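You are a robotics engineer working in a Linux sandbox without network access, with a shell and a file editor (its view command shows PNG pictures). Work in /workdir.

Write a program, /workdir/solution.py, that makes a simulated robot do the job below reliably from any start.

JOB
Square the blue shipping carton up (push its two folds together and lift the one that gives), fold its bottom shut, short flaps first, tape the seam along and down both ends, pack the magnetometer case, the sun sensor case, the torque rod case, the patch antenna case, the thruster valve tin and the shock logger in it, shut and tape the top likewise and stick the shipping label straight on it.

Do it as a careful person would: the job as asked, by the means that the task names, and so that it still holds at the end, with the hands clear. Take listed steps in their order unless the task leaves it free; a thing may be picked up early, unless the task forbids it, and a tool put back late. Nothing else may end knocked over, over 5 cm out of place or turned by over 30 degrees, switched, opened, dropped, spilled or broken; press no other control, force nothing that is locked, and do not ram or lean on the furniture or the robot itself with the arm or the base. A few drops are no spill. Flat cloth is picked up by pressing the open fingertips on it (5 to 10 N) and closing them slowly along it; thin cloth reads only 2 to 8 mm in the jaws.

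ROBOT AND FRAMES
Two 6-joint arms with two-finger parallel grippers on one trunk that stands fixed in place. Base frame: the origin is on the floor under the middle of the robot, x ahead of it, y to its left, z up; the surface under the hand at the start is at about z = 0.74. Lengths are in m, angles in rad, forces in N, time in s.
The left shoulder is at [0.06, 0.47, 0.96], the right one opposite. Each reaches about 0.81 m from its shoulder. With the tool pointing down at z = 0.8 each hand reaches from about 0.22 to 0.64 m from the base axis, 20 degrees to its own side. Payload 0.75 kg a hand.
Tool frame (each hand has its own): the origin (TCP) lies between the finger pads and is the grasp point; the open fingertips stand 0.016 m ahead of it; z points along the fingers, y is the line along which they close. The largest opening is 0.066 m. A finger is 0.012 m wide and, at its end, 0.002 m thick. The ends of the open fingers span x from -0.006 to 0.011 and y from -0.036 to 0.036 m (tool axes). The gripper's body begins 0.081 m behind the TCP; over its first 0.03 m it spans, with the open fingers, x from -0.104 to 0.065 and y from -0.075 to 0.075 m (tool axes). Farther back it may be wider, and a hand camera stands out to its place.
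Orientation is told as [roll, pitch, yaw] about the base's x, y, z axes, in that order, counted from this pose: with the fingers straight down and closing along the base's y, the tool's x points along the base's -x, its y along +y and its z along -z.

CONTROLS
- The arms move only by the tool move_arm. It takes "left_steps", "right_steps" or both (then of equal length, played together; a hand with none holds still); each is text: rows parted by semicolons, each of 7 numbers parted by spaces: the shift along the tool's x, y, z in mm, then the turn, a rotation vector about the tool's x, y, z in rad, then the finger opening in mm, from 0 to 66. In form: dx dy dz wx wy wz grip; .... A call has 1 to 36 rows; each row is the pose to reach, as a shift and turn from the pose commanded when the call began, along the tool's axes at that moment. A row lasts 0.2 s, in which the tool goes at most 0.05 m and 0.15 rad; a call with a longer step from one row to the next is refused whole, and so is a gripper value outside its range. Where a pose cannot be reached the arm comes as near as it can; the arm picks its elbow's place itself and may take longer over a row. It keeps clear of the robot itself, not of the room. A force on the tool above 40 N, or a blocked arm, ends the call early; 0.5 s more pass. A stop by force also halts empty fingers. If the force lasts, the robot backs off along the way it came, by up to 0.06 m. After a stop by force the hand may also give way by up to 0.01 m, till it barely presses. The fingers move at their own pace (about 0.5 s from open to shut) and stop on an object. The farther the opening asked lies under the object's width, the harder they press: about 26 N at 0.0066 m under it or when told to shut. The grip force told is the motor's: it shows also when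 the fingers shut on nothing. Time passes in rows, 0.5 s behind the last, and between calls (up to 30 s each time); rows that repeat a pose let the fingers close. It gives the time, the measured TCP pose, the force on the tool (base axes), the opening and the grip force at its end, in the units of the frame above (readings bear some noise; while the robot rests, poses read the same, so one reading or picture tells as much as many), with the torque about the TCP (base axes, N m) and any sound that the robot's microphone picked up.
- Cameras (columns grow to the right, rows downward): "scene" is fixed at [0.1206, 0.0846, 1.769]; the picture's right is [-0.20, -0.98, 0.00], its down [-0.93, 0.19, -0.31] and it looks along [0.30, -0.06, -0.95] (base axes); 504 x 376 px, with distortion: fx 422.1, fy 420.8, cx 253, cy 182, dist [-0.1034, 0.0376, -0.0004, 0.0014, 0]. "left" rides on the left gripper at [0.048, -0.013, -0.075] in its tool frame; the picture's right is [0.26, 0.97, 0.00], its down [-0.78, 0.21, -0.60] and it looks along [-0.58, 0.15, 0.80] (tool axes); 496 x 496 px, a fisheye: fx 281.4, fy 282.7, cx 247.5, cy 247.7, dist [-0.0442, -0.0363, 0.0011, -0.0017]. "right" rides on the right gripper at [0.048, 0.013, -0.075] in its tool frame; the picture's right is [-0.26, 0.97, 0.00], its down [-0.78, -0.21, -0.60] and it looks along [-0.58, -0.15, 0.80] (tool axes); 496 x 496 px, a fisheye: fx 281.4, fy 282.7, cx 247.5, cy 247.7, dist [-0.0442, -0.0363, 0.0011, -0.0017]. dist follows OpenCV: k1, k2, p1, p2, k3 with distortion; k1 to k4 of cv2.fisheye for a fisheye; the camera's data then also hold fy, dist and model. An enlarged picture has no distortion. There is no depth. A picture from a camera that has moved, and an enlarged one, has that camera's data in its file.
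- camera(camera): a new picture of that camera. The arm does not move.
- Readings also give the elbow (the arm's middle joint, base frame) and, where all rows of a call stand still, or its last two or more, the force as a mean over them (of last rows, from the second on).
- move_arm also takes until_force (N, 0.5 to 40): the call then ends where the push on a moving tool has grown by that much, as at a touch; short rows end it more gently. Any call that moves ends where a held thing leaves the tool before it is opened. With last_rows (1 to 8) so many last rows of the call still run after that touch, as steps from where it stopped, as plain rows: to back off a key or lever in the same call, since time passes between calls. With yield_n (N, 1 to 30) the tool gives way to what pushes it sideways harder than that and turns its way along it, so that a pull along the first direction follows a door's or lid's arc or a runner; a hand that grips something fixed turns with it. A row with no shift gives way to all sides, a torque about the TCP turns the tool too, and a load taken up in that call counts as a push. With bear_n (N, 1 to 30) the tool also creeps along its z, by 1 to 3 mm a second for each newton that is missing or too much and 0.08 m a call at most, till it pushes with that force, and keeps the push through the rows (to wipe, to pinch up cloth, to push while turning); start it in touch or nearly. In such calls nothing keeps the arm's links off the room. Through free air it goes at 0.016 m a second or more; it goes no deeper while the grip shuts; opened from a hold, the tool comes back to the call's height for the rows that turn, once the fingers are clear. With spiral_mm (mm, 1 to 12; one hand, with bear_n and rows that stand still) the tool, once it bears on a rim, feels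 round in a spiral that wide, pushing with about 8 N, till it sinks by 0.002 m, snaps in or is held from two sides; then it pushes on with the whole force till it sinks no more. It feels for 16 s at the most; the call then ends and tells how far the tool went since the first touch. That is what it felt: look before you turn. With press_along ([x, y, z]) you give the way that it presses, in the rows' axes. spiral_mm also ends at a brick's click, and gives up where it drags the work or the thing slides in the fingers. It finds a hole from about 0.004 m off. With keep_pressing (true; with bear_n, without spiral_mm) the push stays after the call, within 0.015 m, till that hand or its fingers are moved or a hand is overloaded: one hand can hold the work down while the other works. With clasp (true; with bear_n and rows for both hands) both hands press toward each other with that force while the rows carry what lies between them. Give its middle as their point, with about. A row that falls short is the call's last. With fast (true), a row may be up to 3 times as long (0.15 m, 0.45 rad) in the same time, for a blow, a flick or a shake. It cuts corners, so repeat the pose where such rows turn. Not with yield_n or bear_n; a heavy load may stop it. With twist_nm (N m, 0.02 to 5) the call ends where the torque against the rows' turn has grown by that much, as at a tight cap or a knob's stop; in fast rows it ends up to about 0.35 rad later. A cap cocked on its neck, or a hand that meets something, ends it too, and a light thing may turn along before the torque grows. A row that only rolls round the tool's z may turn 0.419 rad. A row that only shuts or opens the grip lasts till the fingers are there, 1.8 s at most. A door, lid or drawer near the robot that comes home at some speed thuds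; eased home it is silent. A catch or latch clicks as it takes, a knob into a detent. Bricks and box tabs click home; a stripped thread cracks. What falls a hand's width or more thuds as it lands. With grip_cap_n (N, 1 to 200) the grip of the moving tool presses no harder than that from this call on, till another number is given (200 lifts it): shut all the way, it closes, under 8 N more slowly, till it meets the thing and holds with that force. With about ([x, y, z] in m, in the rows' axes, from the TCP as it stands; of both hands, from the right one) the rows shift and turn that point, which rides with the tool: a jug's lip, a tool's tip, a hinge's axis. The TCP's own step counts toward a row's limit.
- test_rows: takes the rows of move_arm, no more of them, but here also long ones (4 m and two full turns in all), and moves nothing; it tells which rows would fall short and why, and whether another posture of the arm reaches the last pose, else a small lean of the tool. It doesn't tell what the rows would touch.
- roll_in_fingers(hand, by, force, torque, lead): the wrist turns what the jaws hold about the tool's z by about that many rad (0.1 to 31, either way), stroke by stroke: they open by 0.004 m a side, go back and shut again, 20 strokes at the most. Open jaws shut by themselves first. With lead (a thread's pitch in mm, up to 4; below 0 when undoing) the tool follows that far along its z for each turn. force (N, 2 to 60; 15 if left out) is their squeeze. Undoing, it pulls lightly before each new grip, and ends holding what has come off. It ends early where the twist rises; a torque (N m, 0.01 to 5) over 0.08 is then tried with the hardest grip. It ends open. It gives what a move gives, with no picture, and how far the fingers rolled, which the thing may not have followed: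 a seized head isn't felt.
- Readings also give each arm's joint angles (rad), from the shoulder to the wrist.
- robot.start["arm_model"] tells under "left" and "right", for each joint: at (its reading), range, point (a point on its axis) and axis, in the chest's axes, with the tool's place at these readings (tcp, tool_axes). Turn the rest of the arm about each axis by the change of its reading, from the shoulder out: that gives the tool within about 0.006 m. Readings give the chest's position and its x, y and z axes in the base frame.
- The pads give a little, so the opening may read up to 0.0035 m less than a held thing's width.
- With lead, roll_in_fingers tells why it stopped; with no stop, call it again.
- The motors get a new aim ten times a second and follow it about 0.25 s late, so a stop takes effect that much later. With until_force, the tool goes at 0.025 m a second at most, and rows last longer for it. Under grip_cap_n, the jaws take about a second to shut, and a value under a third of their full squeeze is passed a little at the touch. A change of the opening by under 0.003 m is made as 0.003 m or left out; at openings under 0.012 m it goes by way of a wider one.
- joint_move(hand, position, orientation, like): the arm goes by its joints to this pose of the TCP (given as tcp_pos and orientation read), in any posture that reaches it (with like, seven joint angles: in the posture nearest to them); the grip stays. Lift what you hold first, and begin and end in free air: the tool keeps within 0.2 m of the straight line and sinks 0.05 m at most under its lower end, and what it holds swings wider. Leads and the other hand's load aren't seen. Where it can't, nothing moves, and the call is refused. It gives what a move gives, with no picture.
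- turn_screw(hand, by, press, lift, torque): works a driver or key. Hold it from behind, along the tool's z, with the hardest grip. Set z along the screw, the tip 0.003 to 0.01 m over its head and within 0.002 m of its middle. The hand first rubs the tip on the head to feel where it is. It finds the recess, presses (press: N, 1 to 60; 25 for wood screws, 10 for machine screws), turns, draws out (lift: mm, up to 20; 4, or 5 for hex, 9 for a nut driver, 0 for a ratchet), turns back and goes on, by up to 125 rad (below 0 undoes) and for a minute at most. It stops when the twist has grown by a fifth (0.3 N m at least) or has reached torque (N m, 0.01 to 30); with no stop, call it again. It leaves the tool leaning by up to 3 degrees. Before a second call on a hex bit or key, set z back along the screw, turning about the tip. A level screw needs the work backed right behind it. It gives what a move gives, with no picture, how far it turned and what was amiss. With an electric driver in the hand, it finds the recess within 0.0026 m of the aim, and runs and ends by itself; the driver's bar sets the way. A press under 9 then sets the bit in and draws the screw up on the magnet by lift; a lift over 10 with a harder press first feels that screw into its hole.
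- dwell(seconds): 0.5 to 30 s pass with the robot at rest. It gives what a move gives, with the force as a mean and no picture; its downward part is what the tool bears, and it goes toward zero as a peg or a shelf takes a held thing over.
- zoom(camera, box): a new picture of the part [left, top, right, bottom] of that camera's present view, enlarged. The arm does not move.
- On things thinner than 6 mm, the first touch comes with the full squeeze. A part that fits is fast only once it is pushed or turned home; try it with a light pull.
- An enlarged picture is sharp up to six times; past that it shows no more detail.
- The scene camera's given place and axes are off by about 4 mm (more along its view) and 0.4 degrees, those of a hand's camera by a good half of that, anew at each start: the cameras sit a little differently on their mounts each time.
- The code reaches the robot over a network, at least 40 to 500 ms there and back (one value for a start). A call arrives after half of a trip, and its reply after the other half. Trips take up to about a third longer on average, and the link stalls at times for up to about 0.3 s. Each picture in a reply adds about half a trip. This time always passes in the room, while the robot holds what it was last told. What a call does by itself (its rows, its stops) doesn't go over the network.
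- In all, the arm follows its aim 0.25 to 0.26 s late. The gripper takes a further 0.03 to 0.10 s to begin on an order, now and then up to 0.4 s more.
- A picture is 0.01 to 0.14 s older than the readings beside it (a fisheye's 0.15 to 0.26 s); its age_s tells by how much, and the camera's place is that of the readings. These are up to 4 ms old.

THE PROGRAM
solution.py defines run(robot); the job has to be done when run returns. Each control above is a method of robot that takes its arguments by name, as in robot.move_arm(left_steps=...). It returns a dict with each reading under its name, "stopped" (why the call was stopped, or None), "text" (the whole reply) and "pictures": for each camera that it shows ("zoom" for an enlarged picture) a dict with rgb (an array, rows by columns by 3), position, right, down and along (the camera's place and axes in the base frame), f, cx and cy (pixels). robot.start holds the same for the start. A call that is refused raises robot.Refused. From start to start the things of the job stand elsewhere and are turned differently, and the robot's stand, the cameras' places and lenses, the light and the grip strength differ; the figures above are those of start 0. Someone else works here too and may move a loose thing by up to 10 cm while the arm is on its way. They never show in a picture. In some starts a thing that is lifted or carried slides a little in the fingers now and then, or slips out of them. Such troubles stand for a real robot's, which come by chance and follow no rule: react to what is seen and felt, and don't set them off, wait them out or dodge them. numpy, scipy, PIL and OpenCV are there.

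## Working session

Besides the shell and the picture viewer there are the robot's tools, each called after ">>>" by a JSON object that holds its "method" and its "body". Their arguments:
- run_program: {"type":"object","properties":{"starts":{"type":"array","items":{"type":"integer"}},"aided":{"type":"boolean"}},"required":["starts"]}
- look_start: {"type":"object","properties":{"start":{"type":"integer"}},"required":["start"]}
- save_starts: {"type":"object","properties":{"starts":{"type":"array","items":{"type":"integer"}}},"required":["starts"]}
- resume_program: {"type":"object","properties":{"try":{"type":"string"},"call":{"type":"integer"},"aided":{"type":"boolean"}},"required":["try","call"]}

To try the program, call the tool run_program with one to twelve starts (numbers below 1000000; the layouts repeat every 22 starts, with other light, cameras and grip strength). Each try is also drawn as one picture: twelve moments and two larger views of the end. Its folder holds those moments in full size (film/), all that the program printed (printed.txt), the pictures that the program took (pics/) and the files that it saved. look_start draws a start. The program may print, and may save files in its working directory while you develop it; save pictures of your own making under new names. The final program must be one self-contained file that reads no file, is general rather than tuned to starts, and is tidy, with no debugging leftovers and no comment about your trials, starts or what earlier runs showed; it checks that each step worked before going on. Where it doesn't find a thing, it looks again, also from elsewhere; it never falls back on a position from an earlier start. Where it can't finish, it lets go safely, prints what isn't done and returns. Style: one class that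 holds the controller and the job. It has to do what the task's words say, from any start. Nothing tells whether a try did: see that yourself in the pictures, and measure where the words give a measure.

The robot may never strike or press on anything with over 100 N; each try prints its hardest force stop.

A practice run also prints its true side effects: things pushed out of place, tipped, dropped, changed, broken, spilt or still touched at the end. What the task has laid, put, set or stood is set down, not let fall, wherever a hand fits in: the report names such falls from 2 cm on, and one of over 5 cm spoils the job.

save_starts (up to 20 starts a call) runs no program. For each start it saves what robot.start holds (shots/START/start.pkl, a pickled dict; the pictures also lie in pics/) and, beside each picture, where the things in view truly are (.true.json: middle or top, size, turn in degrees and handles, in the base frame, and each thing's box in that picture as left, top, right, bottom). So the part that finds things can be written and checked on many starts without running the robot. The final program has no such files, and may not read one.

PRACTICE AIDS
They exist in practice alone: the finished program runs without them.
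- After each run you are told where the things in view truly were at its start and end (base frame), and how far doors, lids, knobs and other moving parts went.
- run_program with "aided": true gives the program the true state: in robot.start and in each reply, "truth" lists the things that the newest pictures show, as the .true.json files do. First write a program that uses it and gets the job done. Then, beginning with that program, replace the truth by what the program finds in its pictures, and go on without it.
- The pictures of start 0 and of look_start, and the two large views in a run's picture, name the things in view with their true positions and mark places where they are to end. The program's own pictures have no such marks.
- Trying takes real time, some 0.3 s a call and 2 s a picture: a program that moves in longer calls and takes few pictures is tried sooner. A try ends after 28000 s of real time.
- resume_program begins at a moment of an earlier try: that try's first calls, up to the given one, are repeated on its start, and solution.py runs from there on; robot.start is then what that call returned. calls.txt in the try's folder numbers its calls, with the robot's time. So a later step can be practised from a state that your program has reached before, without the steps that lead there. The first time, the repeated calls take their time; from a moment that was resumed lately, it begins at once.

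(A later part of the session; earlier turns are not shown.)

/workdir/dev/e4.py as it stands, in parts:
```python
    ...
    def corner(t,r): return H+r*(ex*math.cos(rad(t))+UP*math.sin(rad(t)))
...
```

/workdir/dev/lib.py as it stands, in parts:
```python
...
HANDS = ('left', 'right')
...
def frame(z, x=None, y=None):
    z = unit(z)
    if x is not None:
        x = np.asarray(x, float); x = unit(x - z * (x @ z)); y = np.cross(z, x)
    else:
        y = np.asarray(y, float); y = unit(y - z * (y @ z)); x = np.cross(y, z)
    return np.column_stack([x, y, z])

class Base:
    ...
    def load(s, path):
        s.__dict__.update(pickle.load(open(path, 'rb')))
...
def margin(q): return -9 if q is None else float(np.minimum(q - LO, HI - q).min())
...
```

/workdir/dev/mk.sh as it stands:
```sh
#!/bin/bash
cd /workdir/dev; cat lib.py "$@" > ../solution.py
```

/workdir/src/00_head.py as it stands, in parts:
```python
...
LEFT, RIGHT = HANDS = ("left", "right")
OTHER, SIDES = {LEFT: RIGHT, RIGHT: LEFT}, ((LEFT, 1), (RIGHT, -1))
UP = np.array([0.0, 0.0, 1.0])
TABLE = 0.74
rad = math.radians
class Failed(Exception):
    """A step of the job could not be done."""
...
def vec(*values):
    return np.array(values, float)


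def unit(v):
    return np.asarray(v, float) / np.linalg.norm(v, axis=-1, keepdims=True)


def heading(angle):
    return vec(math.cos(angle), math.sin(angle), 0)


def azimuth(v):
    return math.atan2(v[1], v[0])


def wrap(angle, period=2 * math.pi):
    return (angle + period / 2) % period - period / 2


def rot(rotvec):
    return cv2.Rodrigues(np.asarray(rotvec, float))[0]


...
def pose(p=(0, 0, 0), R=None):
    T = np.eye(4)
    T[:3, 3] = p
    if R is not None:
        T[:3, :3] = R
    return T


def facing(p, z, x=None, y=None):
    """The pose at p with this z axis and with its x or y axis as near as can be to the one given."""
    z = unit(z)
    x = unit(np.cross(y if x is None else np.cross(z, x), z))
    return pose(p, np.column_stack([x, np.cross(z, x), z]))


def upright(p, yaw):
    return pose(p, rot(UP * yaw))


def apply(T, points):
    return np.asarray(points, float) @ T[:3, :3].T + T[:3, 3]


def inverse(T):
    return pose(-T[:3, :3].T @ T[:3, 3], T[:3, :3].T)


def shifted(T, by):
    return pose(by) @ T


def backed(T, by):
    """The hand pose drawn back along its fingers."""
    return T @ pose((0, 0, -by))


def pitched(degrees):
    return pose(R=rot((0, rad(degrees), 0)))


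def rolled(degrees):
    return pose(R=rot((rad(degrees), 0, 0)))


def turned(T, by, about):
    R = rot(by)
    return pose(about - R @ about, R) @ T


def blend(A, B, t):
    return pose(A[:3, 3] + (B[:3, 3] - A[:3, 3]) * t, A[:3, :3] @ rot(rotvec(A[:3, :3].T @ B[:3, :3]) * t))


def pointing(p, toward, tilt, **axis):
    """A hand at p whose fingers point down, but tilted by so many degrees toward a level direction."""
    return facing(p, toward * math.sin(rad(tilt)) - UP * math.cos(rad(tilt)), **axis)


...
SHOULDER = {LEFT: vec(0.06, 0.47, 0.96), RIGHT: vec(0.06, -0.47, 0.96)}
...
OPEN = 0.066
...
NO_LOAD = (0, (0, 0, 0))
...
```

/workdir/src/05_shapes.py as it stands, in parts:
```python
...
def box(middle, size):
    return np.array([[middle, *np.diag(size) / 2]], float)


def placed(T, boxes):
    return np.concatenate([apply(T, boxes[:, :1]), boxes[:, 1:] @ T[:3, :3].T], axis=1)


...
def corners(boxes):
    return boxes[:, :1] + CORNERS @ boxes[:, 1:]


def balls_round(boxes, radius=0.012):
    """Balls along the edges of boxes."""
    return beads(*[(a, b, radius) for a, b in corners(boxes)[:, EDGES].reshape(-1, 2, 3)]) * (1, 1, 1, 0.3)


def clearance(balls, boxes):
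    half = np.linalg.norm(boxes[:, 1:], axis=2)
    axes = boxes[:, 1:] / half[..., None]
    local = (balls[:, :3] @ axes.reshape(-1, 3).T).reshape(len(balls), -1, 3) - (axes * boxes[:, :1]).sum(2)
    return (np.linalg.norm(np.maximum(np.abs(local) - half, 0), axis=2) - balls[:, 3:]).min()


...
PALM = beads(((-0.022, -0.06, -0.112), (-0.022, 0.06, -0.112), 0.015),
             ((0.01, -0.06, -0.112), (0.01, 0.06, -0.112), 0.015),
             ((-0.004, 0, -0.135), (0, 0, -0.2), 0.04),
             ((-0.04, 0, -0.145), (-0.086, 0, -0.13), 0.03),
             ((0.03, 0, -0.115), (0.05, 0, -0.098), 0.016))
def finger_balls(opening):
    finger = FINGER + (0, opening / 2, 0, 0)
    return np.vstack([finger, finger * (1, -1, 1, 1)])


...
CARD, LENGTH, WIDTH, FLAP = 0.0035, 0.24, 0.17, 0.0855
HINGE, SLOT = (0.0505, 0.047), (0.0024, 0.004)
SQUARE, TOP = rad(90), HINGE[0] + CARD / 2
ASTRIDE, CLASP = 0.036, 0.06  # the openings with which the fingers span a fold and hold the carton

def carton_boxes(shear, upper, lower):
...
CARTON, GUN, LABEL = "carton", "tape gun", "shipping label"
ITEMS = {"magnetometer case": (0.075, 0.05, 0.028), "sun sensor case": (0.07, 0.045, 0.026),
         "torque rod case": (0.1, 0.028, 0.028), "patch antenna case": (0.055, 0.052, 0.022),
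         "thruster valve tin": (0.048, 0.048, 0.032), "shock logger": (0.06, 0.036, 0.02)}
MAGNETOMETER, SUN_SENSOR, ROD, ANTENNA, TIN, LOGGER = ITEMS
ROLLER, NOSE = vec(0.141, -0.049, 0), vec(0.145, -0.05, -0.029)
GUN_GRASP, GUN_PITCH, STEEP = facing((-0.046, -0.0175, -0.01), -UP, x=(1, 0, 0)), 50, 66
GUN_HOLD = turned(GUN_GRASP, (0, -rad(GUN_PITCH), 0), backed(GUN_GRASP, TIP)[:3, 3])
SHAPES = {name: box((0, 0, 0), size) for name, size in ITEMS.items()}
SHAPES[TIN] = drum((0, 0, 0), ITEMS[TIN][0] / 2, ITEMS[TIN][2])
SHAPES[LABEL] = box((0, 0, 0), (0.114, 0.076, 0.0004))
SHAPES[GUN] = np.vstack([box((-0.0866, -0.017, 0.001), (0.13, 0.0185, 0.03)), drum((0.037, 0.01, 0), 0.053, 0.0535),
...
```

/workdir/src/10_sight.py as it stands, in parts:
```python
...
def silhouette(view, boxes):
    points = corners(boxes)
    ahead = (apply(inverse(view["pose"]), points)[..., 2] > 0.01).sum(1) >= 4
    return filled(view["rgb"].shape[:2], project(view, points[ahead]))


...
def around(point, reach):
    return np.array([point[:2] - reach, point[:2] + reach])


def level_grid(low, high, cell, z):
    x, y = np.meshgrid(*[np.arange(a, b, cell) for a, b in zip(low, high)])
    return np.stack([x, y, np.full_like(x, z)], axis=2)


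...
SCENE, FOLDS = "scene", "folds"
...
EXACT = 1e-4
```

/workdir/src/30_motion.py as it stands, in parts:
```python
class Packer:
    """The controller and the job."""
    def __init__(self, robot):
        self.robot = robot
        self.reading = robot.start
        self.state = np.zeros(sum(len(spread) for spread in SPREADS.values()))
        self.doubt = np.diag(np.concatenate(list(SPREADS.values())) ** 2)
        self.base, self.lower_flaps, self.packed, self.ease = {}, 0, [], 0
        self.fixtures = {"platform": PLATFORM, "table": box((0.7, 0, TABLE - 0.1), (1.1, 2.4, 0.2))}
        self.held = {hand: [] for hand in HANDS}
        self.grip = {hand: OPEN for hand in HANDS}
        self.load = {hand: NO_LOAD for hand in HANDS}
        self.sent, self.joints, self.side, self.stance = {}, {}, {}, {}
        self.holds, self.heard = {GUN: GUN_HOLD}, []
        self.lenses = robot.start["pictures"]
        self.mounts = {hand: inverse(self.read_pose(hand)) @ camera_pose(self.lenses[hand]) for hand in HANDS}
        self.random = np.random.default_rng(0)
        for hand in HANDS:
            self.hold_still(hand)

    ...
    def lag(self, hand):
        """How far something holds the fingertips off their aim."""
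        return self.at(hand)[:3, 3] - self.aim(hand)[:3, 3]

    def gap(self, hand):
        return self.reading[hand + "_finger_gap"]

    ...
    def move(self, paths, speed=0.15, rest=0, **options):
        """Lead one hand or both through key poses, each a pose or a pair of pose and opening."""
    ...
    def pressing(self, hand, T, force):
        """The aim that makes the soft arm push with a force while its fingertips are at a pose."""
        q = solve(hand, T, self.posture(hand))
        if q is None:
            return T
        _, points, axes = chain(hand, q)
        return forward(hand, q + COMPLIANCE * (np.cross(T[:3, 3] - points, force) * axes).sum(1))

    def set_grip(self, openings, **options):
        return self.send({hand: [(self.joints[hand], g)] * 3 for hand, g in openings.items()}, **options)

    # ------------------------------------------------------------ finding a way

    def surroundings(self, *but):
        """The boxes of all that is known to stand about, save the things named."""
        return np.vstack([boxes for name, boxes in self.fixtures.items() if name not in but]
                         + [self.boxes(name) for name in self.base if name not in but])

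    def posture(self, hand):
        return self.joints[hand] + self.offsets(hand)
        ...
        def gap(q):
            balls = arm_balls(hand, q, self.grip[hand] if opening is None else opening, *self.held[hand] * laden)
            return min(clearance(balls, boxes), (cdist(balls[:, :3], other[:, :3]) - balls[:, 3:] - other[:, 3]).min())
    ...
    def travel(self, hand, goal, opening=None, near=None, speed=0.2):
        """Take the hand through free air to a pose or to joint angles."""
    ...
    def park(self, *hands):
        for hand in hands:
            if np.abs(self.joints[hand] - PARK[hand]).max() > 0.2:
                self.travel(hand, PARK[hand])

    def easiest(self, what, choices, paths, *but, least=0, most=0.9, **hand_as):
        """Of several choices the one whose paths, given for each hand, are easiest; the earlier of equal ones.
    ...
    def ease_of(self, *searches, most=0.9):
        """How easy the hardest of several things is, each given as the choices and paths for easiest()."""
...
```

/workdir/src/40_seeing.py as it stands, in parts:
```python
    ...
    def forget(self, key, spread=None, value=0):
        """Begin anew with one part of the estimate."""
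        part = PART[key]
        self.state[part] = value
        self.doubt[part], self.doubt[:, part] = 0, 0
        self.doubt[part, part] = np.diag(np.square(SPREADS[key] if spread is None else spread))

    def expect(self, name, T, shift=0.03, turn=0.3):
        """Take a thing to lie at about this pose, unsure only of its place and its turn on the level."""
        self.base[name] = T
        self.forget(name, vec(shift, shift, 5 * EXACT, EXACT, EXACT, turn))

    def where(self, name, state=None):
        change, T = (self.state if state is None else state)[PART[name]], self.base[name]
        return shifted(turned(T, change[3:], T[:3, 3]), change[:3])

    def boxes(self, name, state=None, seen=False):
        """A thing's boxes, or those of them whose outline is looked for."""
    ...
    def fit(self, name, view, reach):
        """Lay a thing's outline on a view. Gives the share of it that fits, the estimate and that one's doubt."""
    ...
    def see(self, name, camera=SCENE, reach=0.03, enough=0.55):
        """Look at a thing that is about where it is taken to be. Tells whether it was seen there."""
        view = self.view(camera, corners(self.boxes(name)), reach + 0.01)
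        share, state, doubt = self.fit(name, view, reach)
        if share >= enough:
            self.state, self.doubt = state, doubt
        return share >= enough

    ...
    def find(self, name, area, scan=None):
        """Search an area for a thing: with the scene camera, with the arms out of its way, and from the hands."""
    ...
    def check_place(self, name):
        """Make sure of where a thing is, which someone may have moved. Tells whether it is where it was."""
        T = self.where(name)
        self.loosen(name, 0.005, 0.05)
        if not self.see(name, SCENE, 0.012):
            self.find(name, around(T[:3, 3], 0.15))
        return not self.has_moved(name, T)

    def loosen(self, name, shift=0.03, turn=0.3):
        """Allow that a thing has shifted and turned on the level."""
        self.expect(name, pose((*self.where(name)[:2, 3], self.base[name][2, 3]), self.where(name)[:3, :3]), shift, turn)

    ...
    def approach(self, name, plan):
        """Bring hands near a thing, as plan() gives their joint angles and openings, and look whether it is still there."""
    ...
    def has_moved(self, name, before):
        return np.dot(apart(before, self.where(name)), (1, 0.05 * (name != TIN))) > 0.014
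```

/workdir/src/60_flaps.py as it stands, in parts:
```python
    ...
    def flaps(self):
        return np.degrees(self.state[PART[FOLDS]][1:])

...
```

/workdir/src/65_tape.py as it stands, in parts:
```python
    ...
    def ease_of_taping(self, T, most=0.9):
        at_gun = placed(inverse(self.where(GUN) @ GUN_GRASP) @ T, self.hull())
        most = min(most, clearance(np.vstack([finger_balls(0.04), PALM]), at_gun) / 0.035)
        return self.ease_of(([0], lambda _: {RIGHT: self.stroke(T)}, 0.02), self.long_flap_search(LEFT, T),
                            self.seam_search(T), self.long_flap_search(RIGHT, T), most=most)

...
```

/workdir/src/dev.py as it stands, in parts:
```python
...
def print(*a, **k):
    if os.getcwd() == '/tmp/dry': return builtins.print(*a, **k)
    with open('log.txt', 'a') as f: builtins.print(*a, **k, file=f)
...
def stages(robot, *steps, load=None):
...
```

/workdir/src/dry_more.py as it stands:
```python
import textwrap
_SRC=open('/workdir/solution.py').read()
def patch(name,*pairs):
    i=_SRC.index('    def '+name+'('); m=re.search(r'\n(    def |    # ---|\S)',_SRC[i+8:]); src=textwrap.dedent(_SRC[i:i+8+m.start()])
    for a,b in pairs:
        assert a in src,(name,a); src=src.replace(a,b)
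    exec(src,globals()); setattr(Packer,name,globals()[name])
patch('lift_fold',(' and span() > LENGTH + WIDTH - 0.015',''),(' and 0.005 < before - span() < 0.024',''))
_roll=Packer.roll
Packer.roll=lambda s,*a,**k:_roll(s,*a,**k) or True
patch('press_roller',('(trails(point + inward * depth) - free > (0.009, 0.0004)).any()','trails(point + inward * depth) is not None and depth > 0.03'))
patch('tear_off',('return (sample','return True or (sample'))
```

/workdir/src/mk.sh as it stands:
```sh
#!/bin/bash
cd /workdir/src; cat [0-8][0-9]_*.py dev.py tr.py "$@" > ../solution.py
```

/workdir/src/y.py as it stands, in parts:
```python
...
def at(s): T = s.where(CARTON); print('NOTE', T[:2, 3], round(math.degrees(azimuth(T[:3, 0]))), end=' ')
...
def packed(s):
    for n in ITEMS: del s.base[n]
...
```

```bash
cd /workdir/src; cp 55_carry.py old/55_carry_v2.py; cat > 55_carry.py <<'E'

    # ------------------------------------------------------------ moving the carton

    def hull(self):
        """The box round the square carton with its upper flaps straight, in its own frame."""
        points = corners(carton_boxes(SQUARE, np.zeros(4), self.lower_flaps)).reshape(-1, 3)
        return box((points.min(0) + points.max(0)) / 2, np.ptp(points, axis=0))

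    def resting(self, T, lift=0.0):
        """A pose of the carton, raised or lowered until its lowest point is so high over the table."""
        return shifted(T, UP * (TABLE + lift - corners(placed(T, self.hull()))[..., 2].min()))

    def spots(self, places, *rolls):
        """The carton's poses at places (x, y, yaw), with x counted from as near to the robot as the table allows."""
        near = max(self.edge + 0.085, 0.35)
        return [self.resting(upright((near + x, y, 0), rad(yaw)) @ rolled(roll)) for x, y, yaw in places for roll in rolls or [0]]

    def rated(self, spots, then=lambda T, most: most):
        """The spots that are clear of other things, each with how easy then(T, most) finds the next steps there."""
        others = balls_round(self.surroundings(CARTON, "table", "platform"))
        rooms = [(T, min(0.9, clearance(others, placed(T, self.hull())) / 0.025)) for T in spots]
        return [(T, then(T, room)) for T, room in rooms if room > 0]

    def see_carton(self, flaps=None):
        """Measure where the squared carton is, with its upper flaps at about these angles."""
        self.loosen(CARTON, 0.015, 0.1)
        if flaps is not None:
            self.forget(FOLDS, [0.04] + [0.15] * 4, np.radians((90, *flaps)))
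        if not self.see(CARTON, SCENE, 0.02):
            self.find(CARTON, around(self.where(CARTON)[:3, 3], 0.15))

    def clasps(self, side, *poses):
        """Ways to lay the fingers' ends, which alone hold by friction, on a short wall: high up at all these poses."""
        middle = sum(T[2, :3] * (0.875 - T[2, 3]) for T in poses).clip((0, -0.045, -0.03), (0, 0.045, 0.03))
        return [facing(middle + (side * (LENGTH / 2 + CARD), 0, 0), (-side, 0, 0), y=(0, sign, 0)) @ pitched(pitch)
                for pitch in (8, 0, -8) for sign in (1, -1)]

    def ease_of_clasping(self, T, most=0.9):
        return self.ease_of(*[(self.clasps(side, T), lambda H, hand=hand: {hand: [backed(T @ H, 0.035), T @ H]}, CLASP)
                              for hand, side in SIDES], most=most)

    def stand_up(self, *then):
        """Lift the carton by its short walls and roll it, a quarter at a time, till the flaps to be folded point up."""
        for _ in range(8):
            T = self.where(CARTON)
            if T[2, 2] > 0.5:
                return
            self.look_round()
            if self.ease_of_clasping(T) < 0.4:
                self.slide_shut() if T[2, 2] < -0.5 else self.slide_lying()
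                continue
            spots = (self.spots(ACROSS, 90, -90), self.ease_of_clasping) if T[2, 2] < -0.5 else (self.spots(ACROSS), *then)
            self.carry(self.rated(*spots), self.clasps, CLASP, CLASP, 0.04, 10)
        raise Failed("the carton doesn't get turned over")

    def slide(self, spots, *how):
        """Slide the carton to the best of some rated spots, or half of the way if the hands can't follow it there."""
        return self.carry(spots + [(blend(self.where(CARTON), T, 0.5), 0.7 * ease) for T, ease in spots], *how)

    def slide_lying(self):
        """Nudge the carton on its side to where both hands can clasp it."""
        def grasps(side, start, _):
            up = start[2, :3]
            tip, way = vec(side * (LENGTH / 2 + CARD + 0.005), 0, 0) + up * 0.03, -side * vec(1, 0, 0)
            return [facing(tip, way * math.sin(rad(tilt)) - up * math.cos(rad(tilt)), y=(0, 0, sign))
                    for tilt in (55, 42, 68) for sign in (1, -1)]

        T = self.where(CARTON)
        off = wrap(SQUARE - azimuth(T[:3, 0]))
        spots = [shifted(turned(T, UP * off * share, T[:3, 3]), heading(SQUARE - off + off * share / 2) * by)
                 for by in (0, 0.04, -0.04, 0.08, -0.08, 0.12, -0.12) for share in (1, 0.5, 0)]
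        self.slide(self.rated(spots, self.ease_of_clasping), grasps, CLASP, CLASP)

    def slide_shut(self):
        """Slide the carton, taped side up, to where both hands can clasp it; each goes astride a corner."""
        def grasps(side, *_):
            out = side * unit((1, 1, 0))
            tip = side * vec(LENGTH / 2 + CARD, WIDTH / 2 + CARD, 0) + out * (0.005 - CLASP / 2) - UP * 0.02
            return [facing(tip, UP * math.cos(rad(tilt)) - out * math.sin(rad(tilt)), y=np.cross(UP, out) * sign)
                    for tilt in (55, 40) for sign in (-1, 1)]

        self.slide(self.rated(self.spots(ACROSS, 180), self.ease_of_clasping), grasps, CLASP, CLASP)

    def slide_open(self):
        """Slide the carton by its two standing long flaps to where the tape gun can run along all of its seam."""
        def grasps(side, *_):
            return [pointing(vec(side * along, -side * (WIDTH + CARD) / 2, HINGE[0] + FLAP - 0.035), vec(-side, 0, 0), tilt,
                             y=(0, sign, 0)) for along, tilt in ((0.06, 20), (0.06, 0), (0.08, 40), (0.09, 60), (0, 0)) for sign in (1, -1)]

        self.look_round()
        spots = self.rated(self.spots(ASLANT), self.ease_of_taping)
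        for _ in range(4):
            if 0.6 * self.slide(spots, grasps, 0.04, 0, 0.003) < self.ease_of_taping(self.where(CARTON)):
                return
        raise Failed("the carton doesn't get to where it can be taped")

    def carry(self, spots, grasps, wide, narrow, lift=0.0, squeeze=0):
        """Take the carton in both hands to the best of some rated spots. Gives that one's rating."""
        others = balls_round(self.surroundings(CARTON, "table", "platform"))
        way = {}

        def course(goal):
            start = self.resting(self.where(CARTON))
            between = [self.resting(blend(start, goal, t), lift) for t in np.linspace(0, 1, 9)]
            return [start, *between, self.resting(goal, min(lift, 0.006)), goal]

        def path(grasp, steps):
            poses = [T @ grasp for T in steps[:1] + steps[1:-2:2] + steps[-1:]]
            return [backed(poses[0], back), *poses, backed(poses[-1], back)]

        def plan():
            best = 0
            for goal, rating in spots:
                if rating <= 1.1 * best:
                    continue
                steps, tried = course(goal), {}
                ease = min(rating, *[0.2 + clearance(others, placed(T, self.hull())) / 0.02 for T in steps[3:]])
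                try:
                    for hand, side in SIDES:
                        tried[hand] = self.easiest("hold the carton", grasps(side, steps[0], goal),
                                                   lambda grasp: {hand: path(grasp, steps)}, CARTON,
                                                   opening=wide, least=1.1 * best, most=ease)
                        ease = self.ease
                except Failed:
                    continue
                best = ease
                way.update(tried, goal=goal, rating=rating)
            if not best:
                raise Failed("there is no way to move the carton")
            return {hand: (way[hand][1][hand], wide) for hand in HANDS}

        def holding(poses):
            return {hand: [self.pressing(hand, T @ way[hand][0], -side * squeeze * T[:3, 0]) for T in poses]
                    for hand, side in SIDES}

        def beside(T, *gaps):
            return {hand: [backed(T @ way[hand][0], gap) for gap in gaps] for hand in HANDS}

        back = 0.035 if narrow else 0.06
        self.approach(CARTON, plan)
        steps = course(way["goal"])
        self.move(beside(steps[0], 0.008), 0.06)
        self.move(holding(steps[:1]), 0.025)
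        self.set_grip(dict.fromkeys(HANDS, narrow))
        if self.move(holding(steps[1:-1]), 0.08):
            self.move(holding(steps[-1:]), 0.02, rest=1)
        self.set_grip(dict.fromkeys(HANDS, wide))
        self.move({hand: [backed(self.at(hand), gap) for gap in (0.003, back)] for hand in HANDS}, 0.05)
        self.expect(CARTON, steps[-1])
        self.park(*HANDS)
        self.see_carton(self.flaps())
        return way["rating"]
E
cat > 70_pack.py <<'E'

    # ------------------------------------------------------------ packing

    def item_grasps(self, name, pitches):
        """Ways (hand pose in the thing's frame, width, pitch) to take a thing from the table by two of its sides."""
        T = self.where(name)
        edges = [e for e in self.boxes(name)[:, 1:].reshape(-1, 3) if abs(e[2]) < 0.002 and 0.009 < math.hypot(*e) < 0.029]
        for roll, pitch, edge, sign in itertools.product((0, 12, -12), pitches, edges, (1, -1)):
            tip = (*T[:2, 3], TABLE + 0.006 + 0.00011 * abs(pitch) + 0.0005 * abs(roll))
            yield inverse(T) @ facing(tip, -UP, y=edge * sign) @ rolled(roll) @ pitched(pitch), 2 * math.hypot(*edge), pitch

    def best_grasp(self, name, then):
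        """The easiest (ease, hand, grasp, joint angles over it); then(hand, grasp) tells how easy it is to go on with it."""
        T, best = self.where(name), (0,)

        def path(grasp):
            H = T @ grasp[0]
            return {hand: [backed(H, 0.085), H, shifted(backed(H, 0.03), UP * 0.03)]}

        for hand, pitch in itertools.product(sorted(HANDS, key=lambda hand: math.dist(SHOULDER[hand], T[:3, 3])), PITCHES):
            grasps = list(self.item_grasps(name, [pitch]))
            try:
                grasp, q = self.easiest("take the " + name, grasps, path, name, "table", least=1.2 * best[0], most=0.7,
                                        opening=grasps[0][1] + 0.018)
            except Failed:
                continue
            ease = min(self.ease, then(hand, grasp))
            if ease > 1.2 * best[0]:
                best = ease, hand, grasp, q[hand]
        return best

    def pick(self, name, then):
        """Take a thing up from the table. Gives the hand that holds it, and the grasp."""
        chosen = []

        def plan():
            ease, *chosen[:] = self.best_grasp(name, then)
            if not ease:
                raise Failed(f"there is no room to take the {name}")
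            return {chosen[0]: (chosen[2], chosen[1][1] + 0.018)}

        self.park(*[hand for hand in HANDS if hand != self.best_grasp(name, then)[1:2]])
        self.approach(name, plan)
        hand, (hold, width, _), _ = chosen
        H = self.where(name) @ hold
        self.move({hand: [backed(H, 0.035), backed(H, 0.012)]}, 0.08)
        self.move({hand: H}, 0.03, rest=1)
        self.set_grip({hand: 0})
        if abs(self.gap(hand) - width) > 0.006:
            raise Failed(f"the {name} isn't between the fingers")
        self.hold(hand, name, hold)
        self.move({hand: [shifted(H, UP * 0.012), shifted(backed(H, 0.03), UP * 0.03)]}, 0.05)
        return chosen[:2]

    def put(self, hand, name, path, q):
        """Take what a hand holds to the start of a path, set it down at the end, and go back the same way."""
        self.travel(hand, q)
        self.move({hand: path[1:-1] + [blend(path[-2], path[-1], 0.7)]}, 0.07)
        self.move({hand: path[-1]}, 0.02, rest=1)
        if np.linalg.norm(self.lag(hand)) > 0.012:
            raise Failed(f"something is in the way of the {name}")
        T = self.at(hand) @ inverse(self.holds[name])
        self.let_go(hand, self.gap(hand) + 0.013)
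        self.move({hand: path[-2::-1]}, 0.07)
        return T

    def set_aside(self, name):
        """Move a thing to a free place that is easy to reach."""
        T = self.where(name)
        taken = np.vstack([self.surroundings(name, "table", "platform"), self.work_space()])
        hand, grasp = self.pick(name, lambda *_: 1)

        def path(choice):
            place, turn = choice
            H = turned(T @ grasp[0], UP * turn, T[:3, 3])
            H = shifted(H, place - T[:3, 3] - UP * 0.001)
            return {hand: [shifted(backed(H, 0.03), UP * 0.04), shifted(H, UP * 0.02), H]}

        places = [p for p in level_grid((self.edge + 0.07, -0.6), (0.6, 0.6), 0.025, T[2, 3]).reshape(-1, 3)
                  if 0.3 < math.dist(p[:2], SHOULDER[hand][:2]) < 0.53]
        places.sort(key=lambda p: math.dist(p, T[:3, 3]) - 8 * min(clearance(vec(*p, 0)[None], taken), 0.085))
        lying = azimuth((T @ grasp[0])[:3, 0])
        choices = [(p, azimuth(SHOULDER[hand] - p) - lying + rad(turn)) for p in places[:12] for turn in (0, 60, -60)]
        choice, q = self.easiest("set down the " + name, choices, path, "table", most=0.6)
        self.expect(name, resting_on(self.put(hand, name, path(choice)[hand], q[hand]), T))
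        self.park(hand)
        self.check_place(name)

    def work_space(self):
        """Where the carton is going to stand, with a margin."""
        return placed(self.spots(ACROSS)[0], box((0, -0.02, 0), (LENGTH + 0.07, WIDTH + 0.11, 0.4)))

    def make_room(self):
        for name in ITEMS:
            if clearance(balls_round(self.boxes(name)), self.work_space()) < 0:
                self.attempt(self.set_aside, name)

    def slot_search(self, hand, name, grasp, T):
        """Ways for a held thing into its slot. The gripper is nearly as wide as the carton, so it leans to the slot."""
        (x, y), (hold, width, own) = SLOTS[name], grasp
        walls, body = carton_boxes(SQUARE, np.zeros(4), SQUARE), np.vstack([finger_balls(width + 0.013), PALM])

        def path(choice):
            sign, pitch, lean = choice
            roll = math.degrees(math.asin(y * 0.9 / (0.112 * math.cos(rad(pitch)))))
            R = rolled(roll) @ facing((0, 0, 0), -UP, y=(0, sign, 0)) @ pitched(pitch)
            thing = corners(placed(R @ inverse(hold), SHAPES[name])).reshape(-1, 3)
            low = shifted(R, vec(x, y, FLOOR - thing[:, 2].min()) - thing.mean(0) * (1, 1, 0))
            high = shifted(turned(low, (0, rad(lean) * (1 if hand == LEFT else -1), 0), low[:3, 3]), vec(-0.3 * x, 0, 0.215))
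            middle = shifted(low, UP * 0.11)
            return [high, blend(high, middle, 0.5), middle, shifted(low, UP * 0.045), low]

        def fits(choice):
            return min(clearance(np.c_[apply(H, body[:, :3]), body[:, 3]], walls[np.arange(12) % 3 < 2])
                       for H in path(choice)) > 0.004

        pitches = [own + more for more in (0, 6, -6, 12, -12, 18, -18, 24, -24)
                   if -37 < own + more < 31 and ITEMS[name][0] * abs(more) < 1.5]
        choices = filter(fits, [(sign, pitch, lean) for pitch in pitches for lean in (0, 15, 30) for sign in (1, -1)])
        return choices, lambda choice: {hand: [T @ H for H in path(choice)]}, width

    def ease_of_packing(self, T, most=0.9):
        for name in ITEMS:
            hand = min(HANDS, key=lambda hand: math.dist(SHOULDER[hand], self.where(name)[:3, 3]))
            most = max(self.ease_of(self.slot_search(hand, name, next(self.item_grasps(name, [pitch])), T), most=most)
                       for pitch in (12, -24))
        return most

    def pack(self, name):
        def ease(hand, grasp):
            return self.ease_of(self.slot_search(hand, name, grasp, self.where(CARTON)), most=0.7)

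        if self.best_grasp(name, ease)[0] < 0.3:
            self.set_aside(name)
        hand, grasp = self.pick(name, ease)
        self.see_carton(self.flaps())
        choices, path, _ = self.slot_search(hand, name, grasp, self.where(CARTON))
        choice, q = self.easiest("pack the " + name, choices, path, CARTON, most=0.7, laden=False)
        self.put(hand, name, path(choice)[hand], q[hand])
        self.packed.append(name)
E
cat > 75_label.py <<'E'

    # ------------------------------------------------------------ labelling

    def at_label(self, L, along, up, pitch):
        """The right hand, with one finger over the other, at the near end of a label."""
        return L @ pointing(vec(along - LABEL_SIZE[0] / 2, 0, up), vec(1, 0, 0), 90 - pitch, x=(0, 1, 0))

    def peeling(self, pitch):
        return [self.at_label(self.where(LABEL), along, up, pitch) for along, up in
                ((-0.06, 0.06), (-0.035, 0.01), (-0.01, 0), (0.012, -0.003), (0, 0.02), (-0.03, 0.07), (-0.1, 0.14))]

    def take_label(self):
        """Pinch the end of the label that stands out from its feeder, and peel it off."""
        chosen = []

        def plan():
            chosen[:] = self.easiest("take the label", (35, 42, 28, 50, 22), lambda pitch: {RIGHT: self.peeling(pitch)},
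                                     LABEL, "feeder", opening=0.024, most=0.6)
            return {RIGHT: (chosen[1][RIGHT], OPEN)}

        self.approach(LABEL, plan)
        path = self.peeling(chosen[0])
        self.move({RIGHT: [path[1], (path[2], 0.024)]}, 0.06)
        self.move({RIGHT: path[3]}, 0.03, rest=1)
        self.set_grip({RIGHT: 0})
        self.move({RIGHT: path[4:6]}, 0.03)
        self.move({RIGHT: path[6]}, 0.05)
        self.hold(RIGHT, LABEL, inverse(self.where(LABEL)) @ path[3])

    def stick_label(self):
        """Lay the label's far end on the near flap, press it on with the left hand, let go and press on the rest."""
        L = self.where(CARTON) @ pose((0, 0.042, TOP))

        def laying(height, back=0.0, pitch=25):
            return self.at_label(L, LABEL_SIZE[0] - math.sqrt(0.01 - height ** 2) - back, height, pitch)

        def finger(along, up):
            return L @ pointing(vec(along, 0, up), unit((-0.6, 1, 0)), 40, x=(1, 0, 0))

        def press(*alongs):
            for along in alongs:
                self.move({LEFT: [finger(along, 0.025), finger(along, 0.008)]}, 0.06)
                self.move({LEFT: self.pressing(LEFT, finger(along, 0), -UP * 8)}, 0.03, rest=2)
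                self.move({LEFT: finger(along, 0.025)}, 0.06)

        q = self.easiest("lay the label", [0], lambda _: {RIGHT: [shifted(laying(0.06), UP * 0.03), laying(0.012)],
                                                          LEFT: [finger(0.038, 0.06), finger(-0.038, 0)]}, CARTON, laden=False)[1]
        self.travel(RIGHT, q[RIGHT])
        self.move({RIGHT: [laying(height) for height in (0.06, 0.05, 0.04, 0.03, 0.02, 0.012)]}, 0.03)
        self.travel(LEFT, q[LEFT], 0)
        press(0.038, 0.005)
        self.let_go(RIGHT, 0.012)
        self.move({RIGHT: [laying(0.012, 0.03), laying(0.04, 0.045, 35)]}, 0.04)
        press(-0.038)
        self.move({LEFT: finger(0, 0.08)})
        self.park(*HANDS)
        self.expect(LABEL, L)
E
python3 - <<'E'
def sub(p,*pairs):
    s=open(p).read()
    for a,b in pairs:
        assert a in s,(p,a); s=s.replace(a,b)
    open(p,'w').write(s)
sub('05_shapes.py',
("MAGNETOMETER, SUN_SENSOR, ROD, ANTENNA, TIN, LOGGER = ITEMS\n","""MAGNETOMETER, SUN_SENSOR, ROD, ANTENNA, TIN, LOGGER = ITEMS
SLOTS = {MAGNETOMETER: (-0.074, -0.036), SUN_SENSOR: (0.007, -0.036), ANTENNA: (0.079, -0.036),
         ROD: (-0.062, 0.033), TIN: (0.02, 0.033), LOGGER: (0.081, 0.033)}
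PITCHES = (0, -12, 12, -24, 24, -36, -45)
LABEL_SIZE = (0.114, 0.076, 0.0004)
"""),
("box((0, 0, 0), (0.114, 0.076, 0.0004))","box((0, 0, 0), LABEL_SIZE)"),
("SQUARE, TOP = rad(90), HINGE[0] + CARD / 2\n","""SQUARE, TOP, FLOOR = rad(90), HINGE[0] + CARD / 2, CARD / 2 - HINGE[1]
ACROSS = [(x, y, yaw) for x, yaw in ((0, 90), (0.03, 90), (0, 105), (0, 75), (0.07, 90)) for y in (0, -0.04, 0.04, -0.08, -0.12, -0.16)]
ASLANT = [(x, y, yaw) for x, yaw in ((0, 145), (0, 135), (0.03, 135), (0.03, 145), (-0.025, 145), (0.03, 125), (0.06, 130))
          for y in (-0.1, -0.13, -0.07, -0.16, -0.19)]
"""),
("def balls_round(",'''def resting_on(T, like):
    """A pose at the place and the turn on the level of one pose, and at the height and the tilt of another."""
    turn = T[:3, :3] @ like[:3, :3].T
    return pose((*T[:2, 3], like[2, 3]), rot(UP * math.atan2(turn[1, 0] - turn[0, 1], turn[0, 0] + turn[1, 1])) @ like[:3, :3])


def balls_round('''))
sub('30_motion.py',
("    # ------------------------------------------------------------ finding a way",'''    def hold(self, hand, name, hold):
        """Note that a hand, at a pose in a thing's frame, has taken that thing up."""
        self.holding[hand], self.holds[name] = name, hold
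        self.held[hand] = [balls_round(placed(inverse(hold), SHAPES[name]))]
        self.base.pop(name, None)

    def let_go(self, hand, opening):
        self.holding[hand], self.held[hand], self.load[hand] = None, [], NO_LOAD
        self.set_grip({hand: opening}, grip_cap_n=200)

    # ------------------------------------------------------------ finding a way'''),
("        self.held = {hand: [] for hand in HANDS}\n","        self.holding, self.held = dict.fromkeys(HANDS), {hand: [] for hand in HANDS}\n"))
sub('40_seeing.py',
("EXACT, EXACT, turn))","EXACT, EXACT, EXACT if name == TIN else turn))"),
("(1, 0.05 * (name != TIN))","(1, 0.05)"),
("    def loosen(self,",'''    def look_round(self):
        """Make sure of where the loose things lie."""
        names = [name for name in (*ITEMS, GUN) if name in self.base]
        view = self.view(SCENE, [self.where(name)[:3, 3] for name in names], 0.1)
        view["hidden"] |= silhouette(view, self.boxes(CARTON))
        for name in names:
            self.loosen(name, 0.003, 0.03)
            if self.fit(name, view, 0.008)[0] < 0.55:
                self.check_place(name)

    def loosen(self,'''))
open('80_job.py','w').write('''
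    # ------------------------------------------------------------ the job

    def attempt(self, step, *arguments):
        return step(*arguments)

    def turn_over(self):
        self.lower_flaps = SQUARE
        self.expect(CARTON, self.where(CARTON) @ rolled(180))
        self.forget(FOLDS, [EXACT] * 5, np.radians((90, 0, 0, 0, 0)))
        self.stand_up(self.ease_of_packing)
''')
open('y.py','w').write('''def at(s): T = s.where(CARTON); print('NOTE %.2f,%.2f,%d' % (*T[:2, 3], round(math.degrees(azimuth(T[:3, 0])))))
def ease(s): print('NOTE e%.2f' % s.ease_of_taping(s.where(CARTON)))
def seen(s): s.park(RIGHT); s.see_carton([90] * 4)
def parked(s): s.park(*HANDS)
def pk(n):
    def f(s): s.pack(n)
    f.__name__ = 'pack ' + n; return f
SHUT = 'fold_short_flaps', 'slide_open', at, ease, 'fold_long_flaps', seen, 'take_gun', 'lay_tape', 'put_gun_back', parked
def run(robot): stages(robot, 'survey', 'make_room', 'square_up', 'stand_up', at, *SHUT, 'turn_over', at, *map(pk, ITEMS), parked, *SHUT, 'take_label', 'stick_label')
''')
E
./mk.sh y.py; time ./dry.py 0 | cut -c1-160 | tail -50
```

```text
== survey
== make_room
  easiest take the patch antenna case ['T', 0.055, 0] {'l': (0.76, [-0.7, 0.6, 1.4, 0.0, 1.1, -0.9])}
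Traceback (most recent call last):
  File "<string>", line 1894, in stages
  File "<string>", line 1708, in make_room
  File "<string>", line 1814, in attempt
  File "<string>", line 1683, in set_aside
  File "<string>", line 1662, in pick
Failed: the patch antenna case isn't between the fingers

dry end 0 20.7
real	0m1.109s
user	0m0.958s
sys	0m0.117s
```

```bash
cd /workdir/src; cat > sub.py <<'E'
def sub(p,*pairs):
    s=open(p).read()
    for a,b in pairs:
        assert s.count(a)==1,(p,a,s.count(a)); s=s.replace(a,b)
    open(p,'w').write(s)
E
python3 - <<'E'
from sub import sub
sub('70_pack.py',("""            return {chosen[0]: (chosen[2], chosen[1][1] + 0.018)}

        self.park(*[hand for hand in HANDS if hand != self.best_grasp(name, then)[1:2]])
""","""            self.park(OTHER[chosen[0]])
            return {chosen[0]: (chosen[2], chosen[1][1] + 0.018)}

"""))
E
cat >> dry_more.py <<'E'
patch('pick',('abs(self.gap(hand) - width) > 0.006','False'))
Packer.gap=lambda s,h:max(s.reading[h+'_finger_gap'],{GUN:0.0216,LABEL:0,None:0}.get(s.holding[h],min(ITEMS.get(s.holding[h],(0,0))[:2])))
E
./mk.sh y.py; time ./dry.py 0 | cut -c1-160 | tail -70
```

```text
  easiest fold the long flaps 25 {'l': (0.99, [-0.8, 0.7, 1.0, -0.7, 1.1, 0.1])}
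  easiest fold the long flaps 0 {'r': (0.98, [1.1, -0.6, 2.5, -0.3, 0.6, 2.0])}
== seen
== take_gun
  easiest reach the tape gun T {'r': (0.58, [0.1, 0.1, 2.1, -0.0, 0.9, 2.8])}
== lay_tape
  easiest reach the tape gun T {'r': (0.58, [0.1, 0.1, 2.1, -0.0, 0.9, 2.8])}
  easiest swing the tape gun [[0.38, -0.47, 1.01], 72, 1] {'r': (0.58, [0.2, 0.4, 1.4, -0.1, 1.6, 2.9])}
  easiest hold the carton [0.04, 50] {'l': (0.99, [-1.3, 0.6, 1.1, 0.4, 0.8, -0.7])}
== put_gun_back
== parked
  easiest reach the tape gun T {'r': (0.58, [0.1, 0.1, 2.1, -0.0, 0.9, 2.8])}
  easiest swing the tape gun [[0.38, -0.47, 1.01], 72, 1] {'r': (0.58, [0.2, 0.4, 1.4, -0.1, 1.6, 2.9])}
== turn_over
  easiest hold the carton T {'l': (0.97, [-0.8, 0.4, 1.9, -1.4, 0.6, -1.3])}
  easiest hold the carton T {'r': (0.97, [-0.1, 0.1, 2.2, -2.1, -1.2, 0.9])}
  easiest hold the carton T {'l': (0.98, [-0.3, 0.6, 2.1, 1.4, -1.3, -0.5])}
  easiest hold the carton T {'r': (0.98, [0.3, 0.6, 2.1, -1.4, -1.3, 0.5])}
  easiest hold the carton T {'l': (0.68, [-0.3, 0.7, 2.0, 1.5, -1.5, -2.0])}
  easiest hold the carton T {'r': (0.97, [0.3, 0.7, 2.0, -1.5, -1.5, 2.0])}
== at
NOTE 0.35,0.00,90
== pack magnetometer case
  easiest take the magnetometer case ['T', 0.05, 0] {'l': (1.0, [-0.5, 0.7, 1.2, 0.0, 1.2, 0.3])}
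  easiest pack the magnetometer case [1, 18, 0] {'l': (0.8, [-1.0, 0.7, 0.9, 0.1, 1.2, -2.6])}
== pack sun sensor case
  easiest take the sun sensor case ['T', 0.045, -24] {'l': (0.52, [-0.5, 0.8, 1.1, -0.4, 0.9, 1.3])}
  easiest pack the sun sensor case [-1, -18, 0] {'l': (0.99, [-1.0, 0.4, 1.2, 0.1, 1.0, 0.6])}
== pack torque rod case
  easiest take the torque rod case ['T', 0.028, 12] {'l': (1.0, [-0.3, 0.4, 1.8, 0.0, 1.2, 0.1])}
  easiest pack the torque rod case [1, 18, 15] {'l': (0.77, [-0.9, 0.6, 1.1, 2.5, -1.2, 0.8])}
== pack patch antenna case
  easiest take the patch antenna case ['T', 0.055, 0] {'l': (0.73, [-0.2, 0.7, 1.2, 0.0, 1.2, 0.0])}
  easiest pack the patch antenna case [-1, 18, 15] {'l': (0.99, [-1.0, 0.5, 1.0, 0.3, 1.5, 0.5])}
== pack thruster valve tin
  easiest take the thruster valve tin ['T', 0.048, 0] {'l': (0.99, [-0.6, 0.0, 2.3, 0.0, 0.8, 0.9])}
  easiest pack the thruster valve tin [-1, 0, 15] {'l': (0.88, [-0.9, 0.6, 1.0, -0.4, 1.5, 0.7])}
== pack shock logger
  easiest take the shock logger ['T', 0.036, 0] {'l': (0.98, [-0.8, 0.3, 2.0, 0.0, 0.9, -1.5])}
  easiest pack the shock logger [-1, 18, 15] {'l': (0.75, [-0.9, 0.7, 0.8, -0.2, 1.9, 0.7])}
== parked
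== fold_short_flaps
  easiest fold the short flaps 0 {'l': (0.99, [-0.5, 0.2, 2.2, -1.1, 0.7, 0.4])}
  easiest fold the short flaps 0 {'r': (0.99, [0.5, 0.2, 2.2, 1.1, 0.7, -0.4])}
== slide_open
  easiest hold the carton T {'l': (0.99, [-0.7, 0.5, 1.2, -0.3, 1.2, 0.9])}
  easiest hold the carton T {'r': (0.99, [1.0, 0.1, 1.8, 0.2, 0.9, -0.7])}
== at
NOTE 0.35,-0.10,145
== ease
NOTE e0.51
== fold_long_flaps
  easiest fold the long flaps 25 {'l': (0.99, [-0.7, 0.4, 1.6, -1.0, 0.7, 0.4])}
  easiest fold the long flaps -15 {'r': (0.99, [0.7, -0.2, 2.5, 1.1, 0.5, 0.3])}
== seen
== take_gun
  easiest reach the tape gun T {'r': (0.58, [0.1, 0.1, 2.1, -0.0, 0.9, 2.8])}
== lay_tape
  easiest reach the tape gun T {'r': (0.58, [0.1, 0.1, 2.1, -0.0, 0.9, 2.8])}
  easiest swing the tape gun [[0.38, -0.47, 1.01], 72, 1] {'r': (0.58, [0.2, 0.4, 1.4, -0.1, 1.6, 2.9])}
  easiest hold the carton [0, 10] {'l': (0.98, [-1.3, 0.5, 1.5, 0.7, 0.7, -1.2])}
== put_gun_back
== parked
  easiest reach the tape gun T {'r': (0.58, [0.1, 0.1, 2.1, 0.0, 0.9, 2.8])}
  easiest swing the tape gun [[0.38, -0.47, 1.01], 72, 1] {'r': (0.58, [0.2, 0.4, 1.4, -0.1, 1.6, 2.9])}
== take_label
  easiest take the label 35 {'r': (0.72, [0.4, 0.3, 2.2, 1.0, -0.4, 0.9])}
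== stick_label
  easiest lay the label 0 {'r': (0.98, [0.4, 0.6, 1.4, 0.9, 1.8, -0.7]), 'l': (0.69, [-1.1, 0.6, 1.3, -0.6, 0.7, -0.2])}
dry end 0 1197.6
real	0m22.730s
user	0m22.784s
sys	0m0.088s
```

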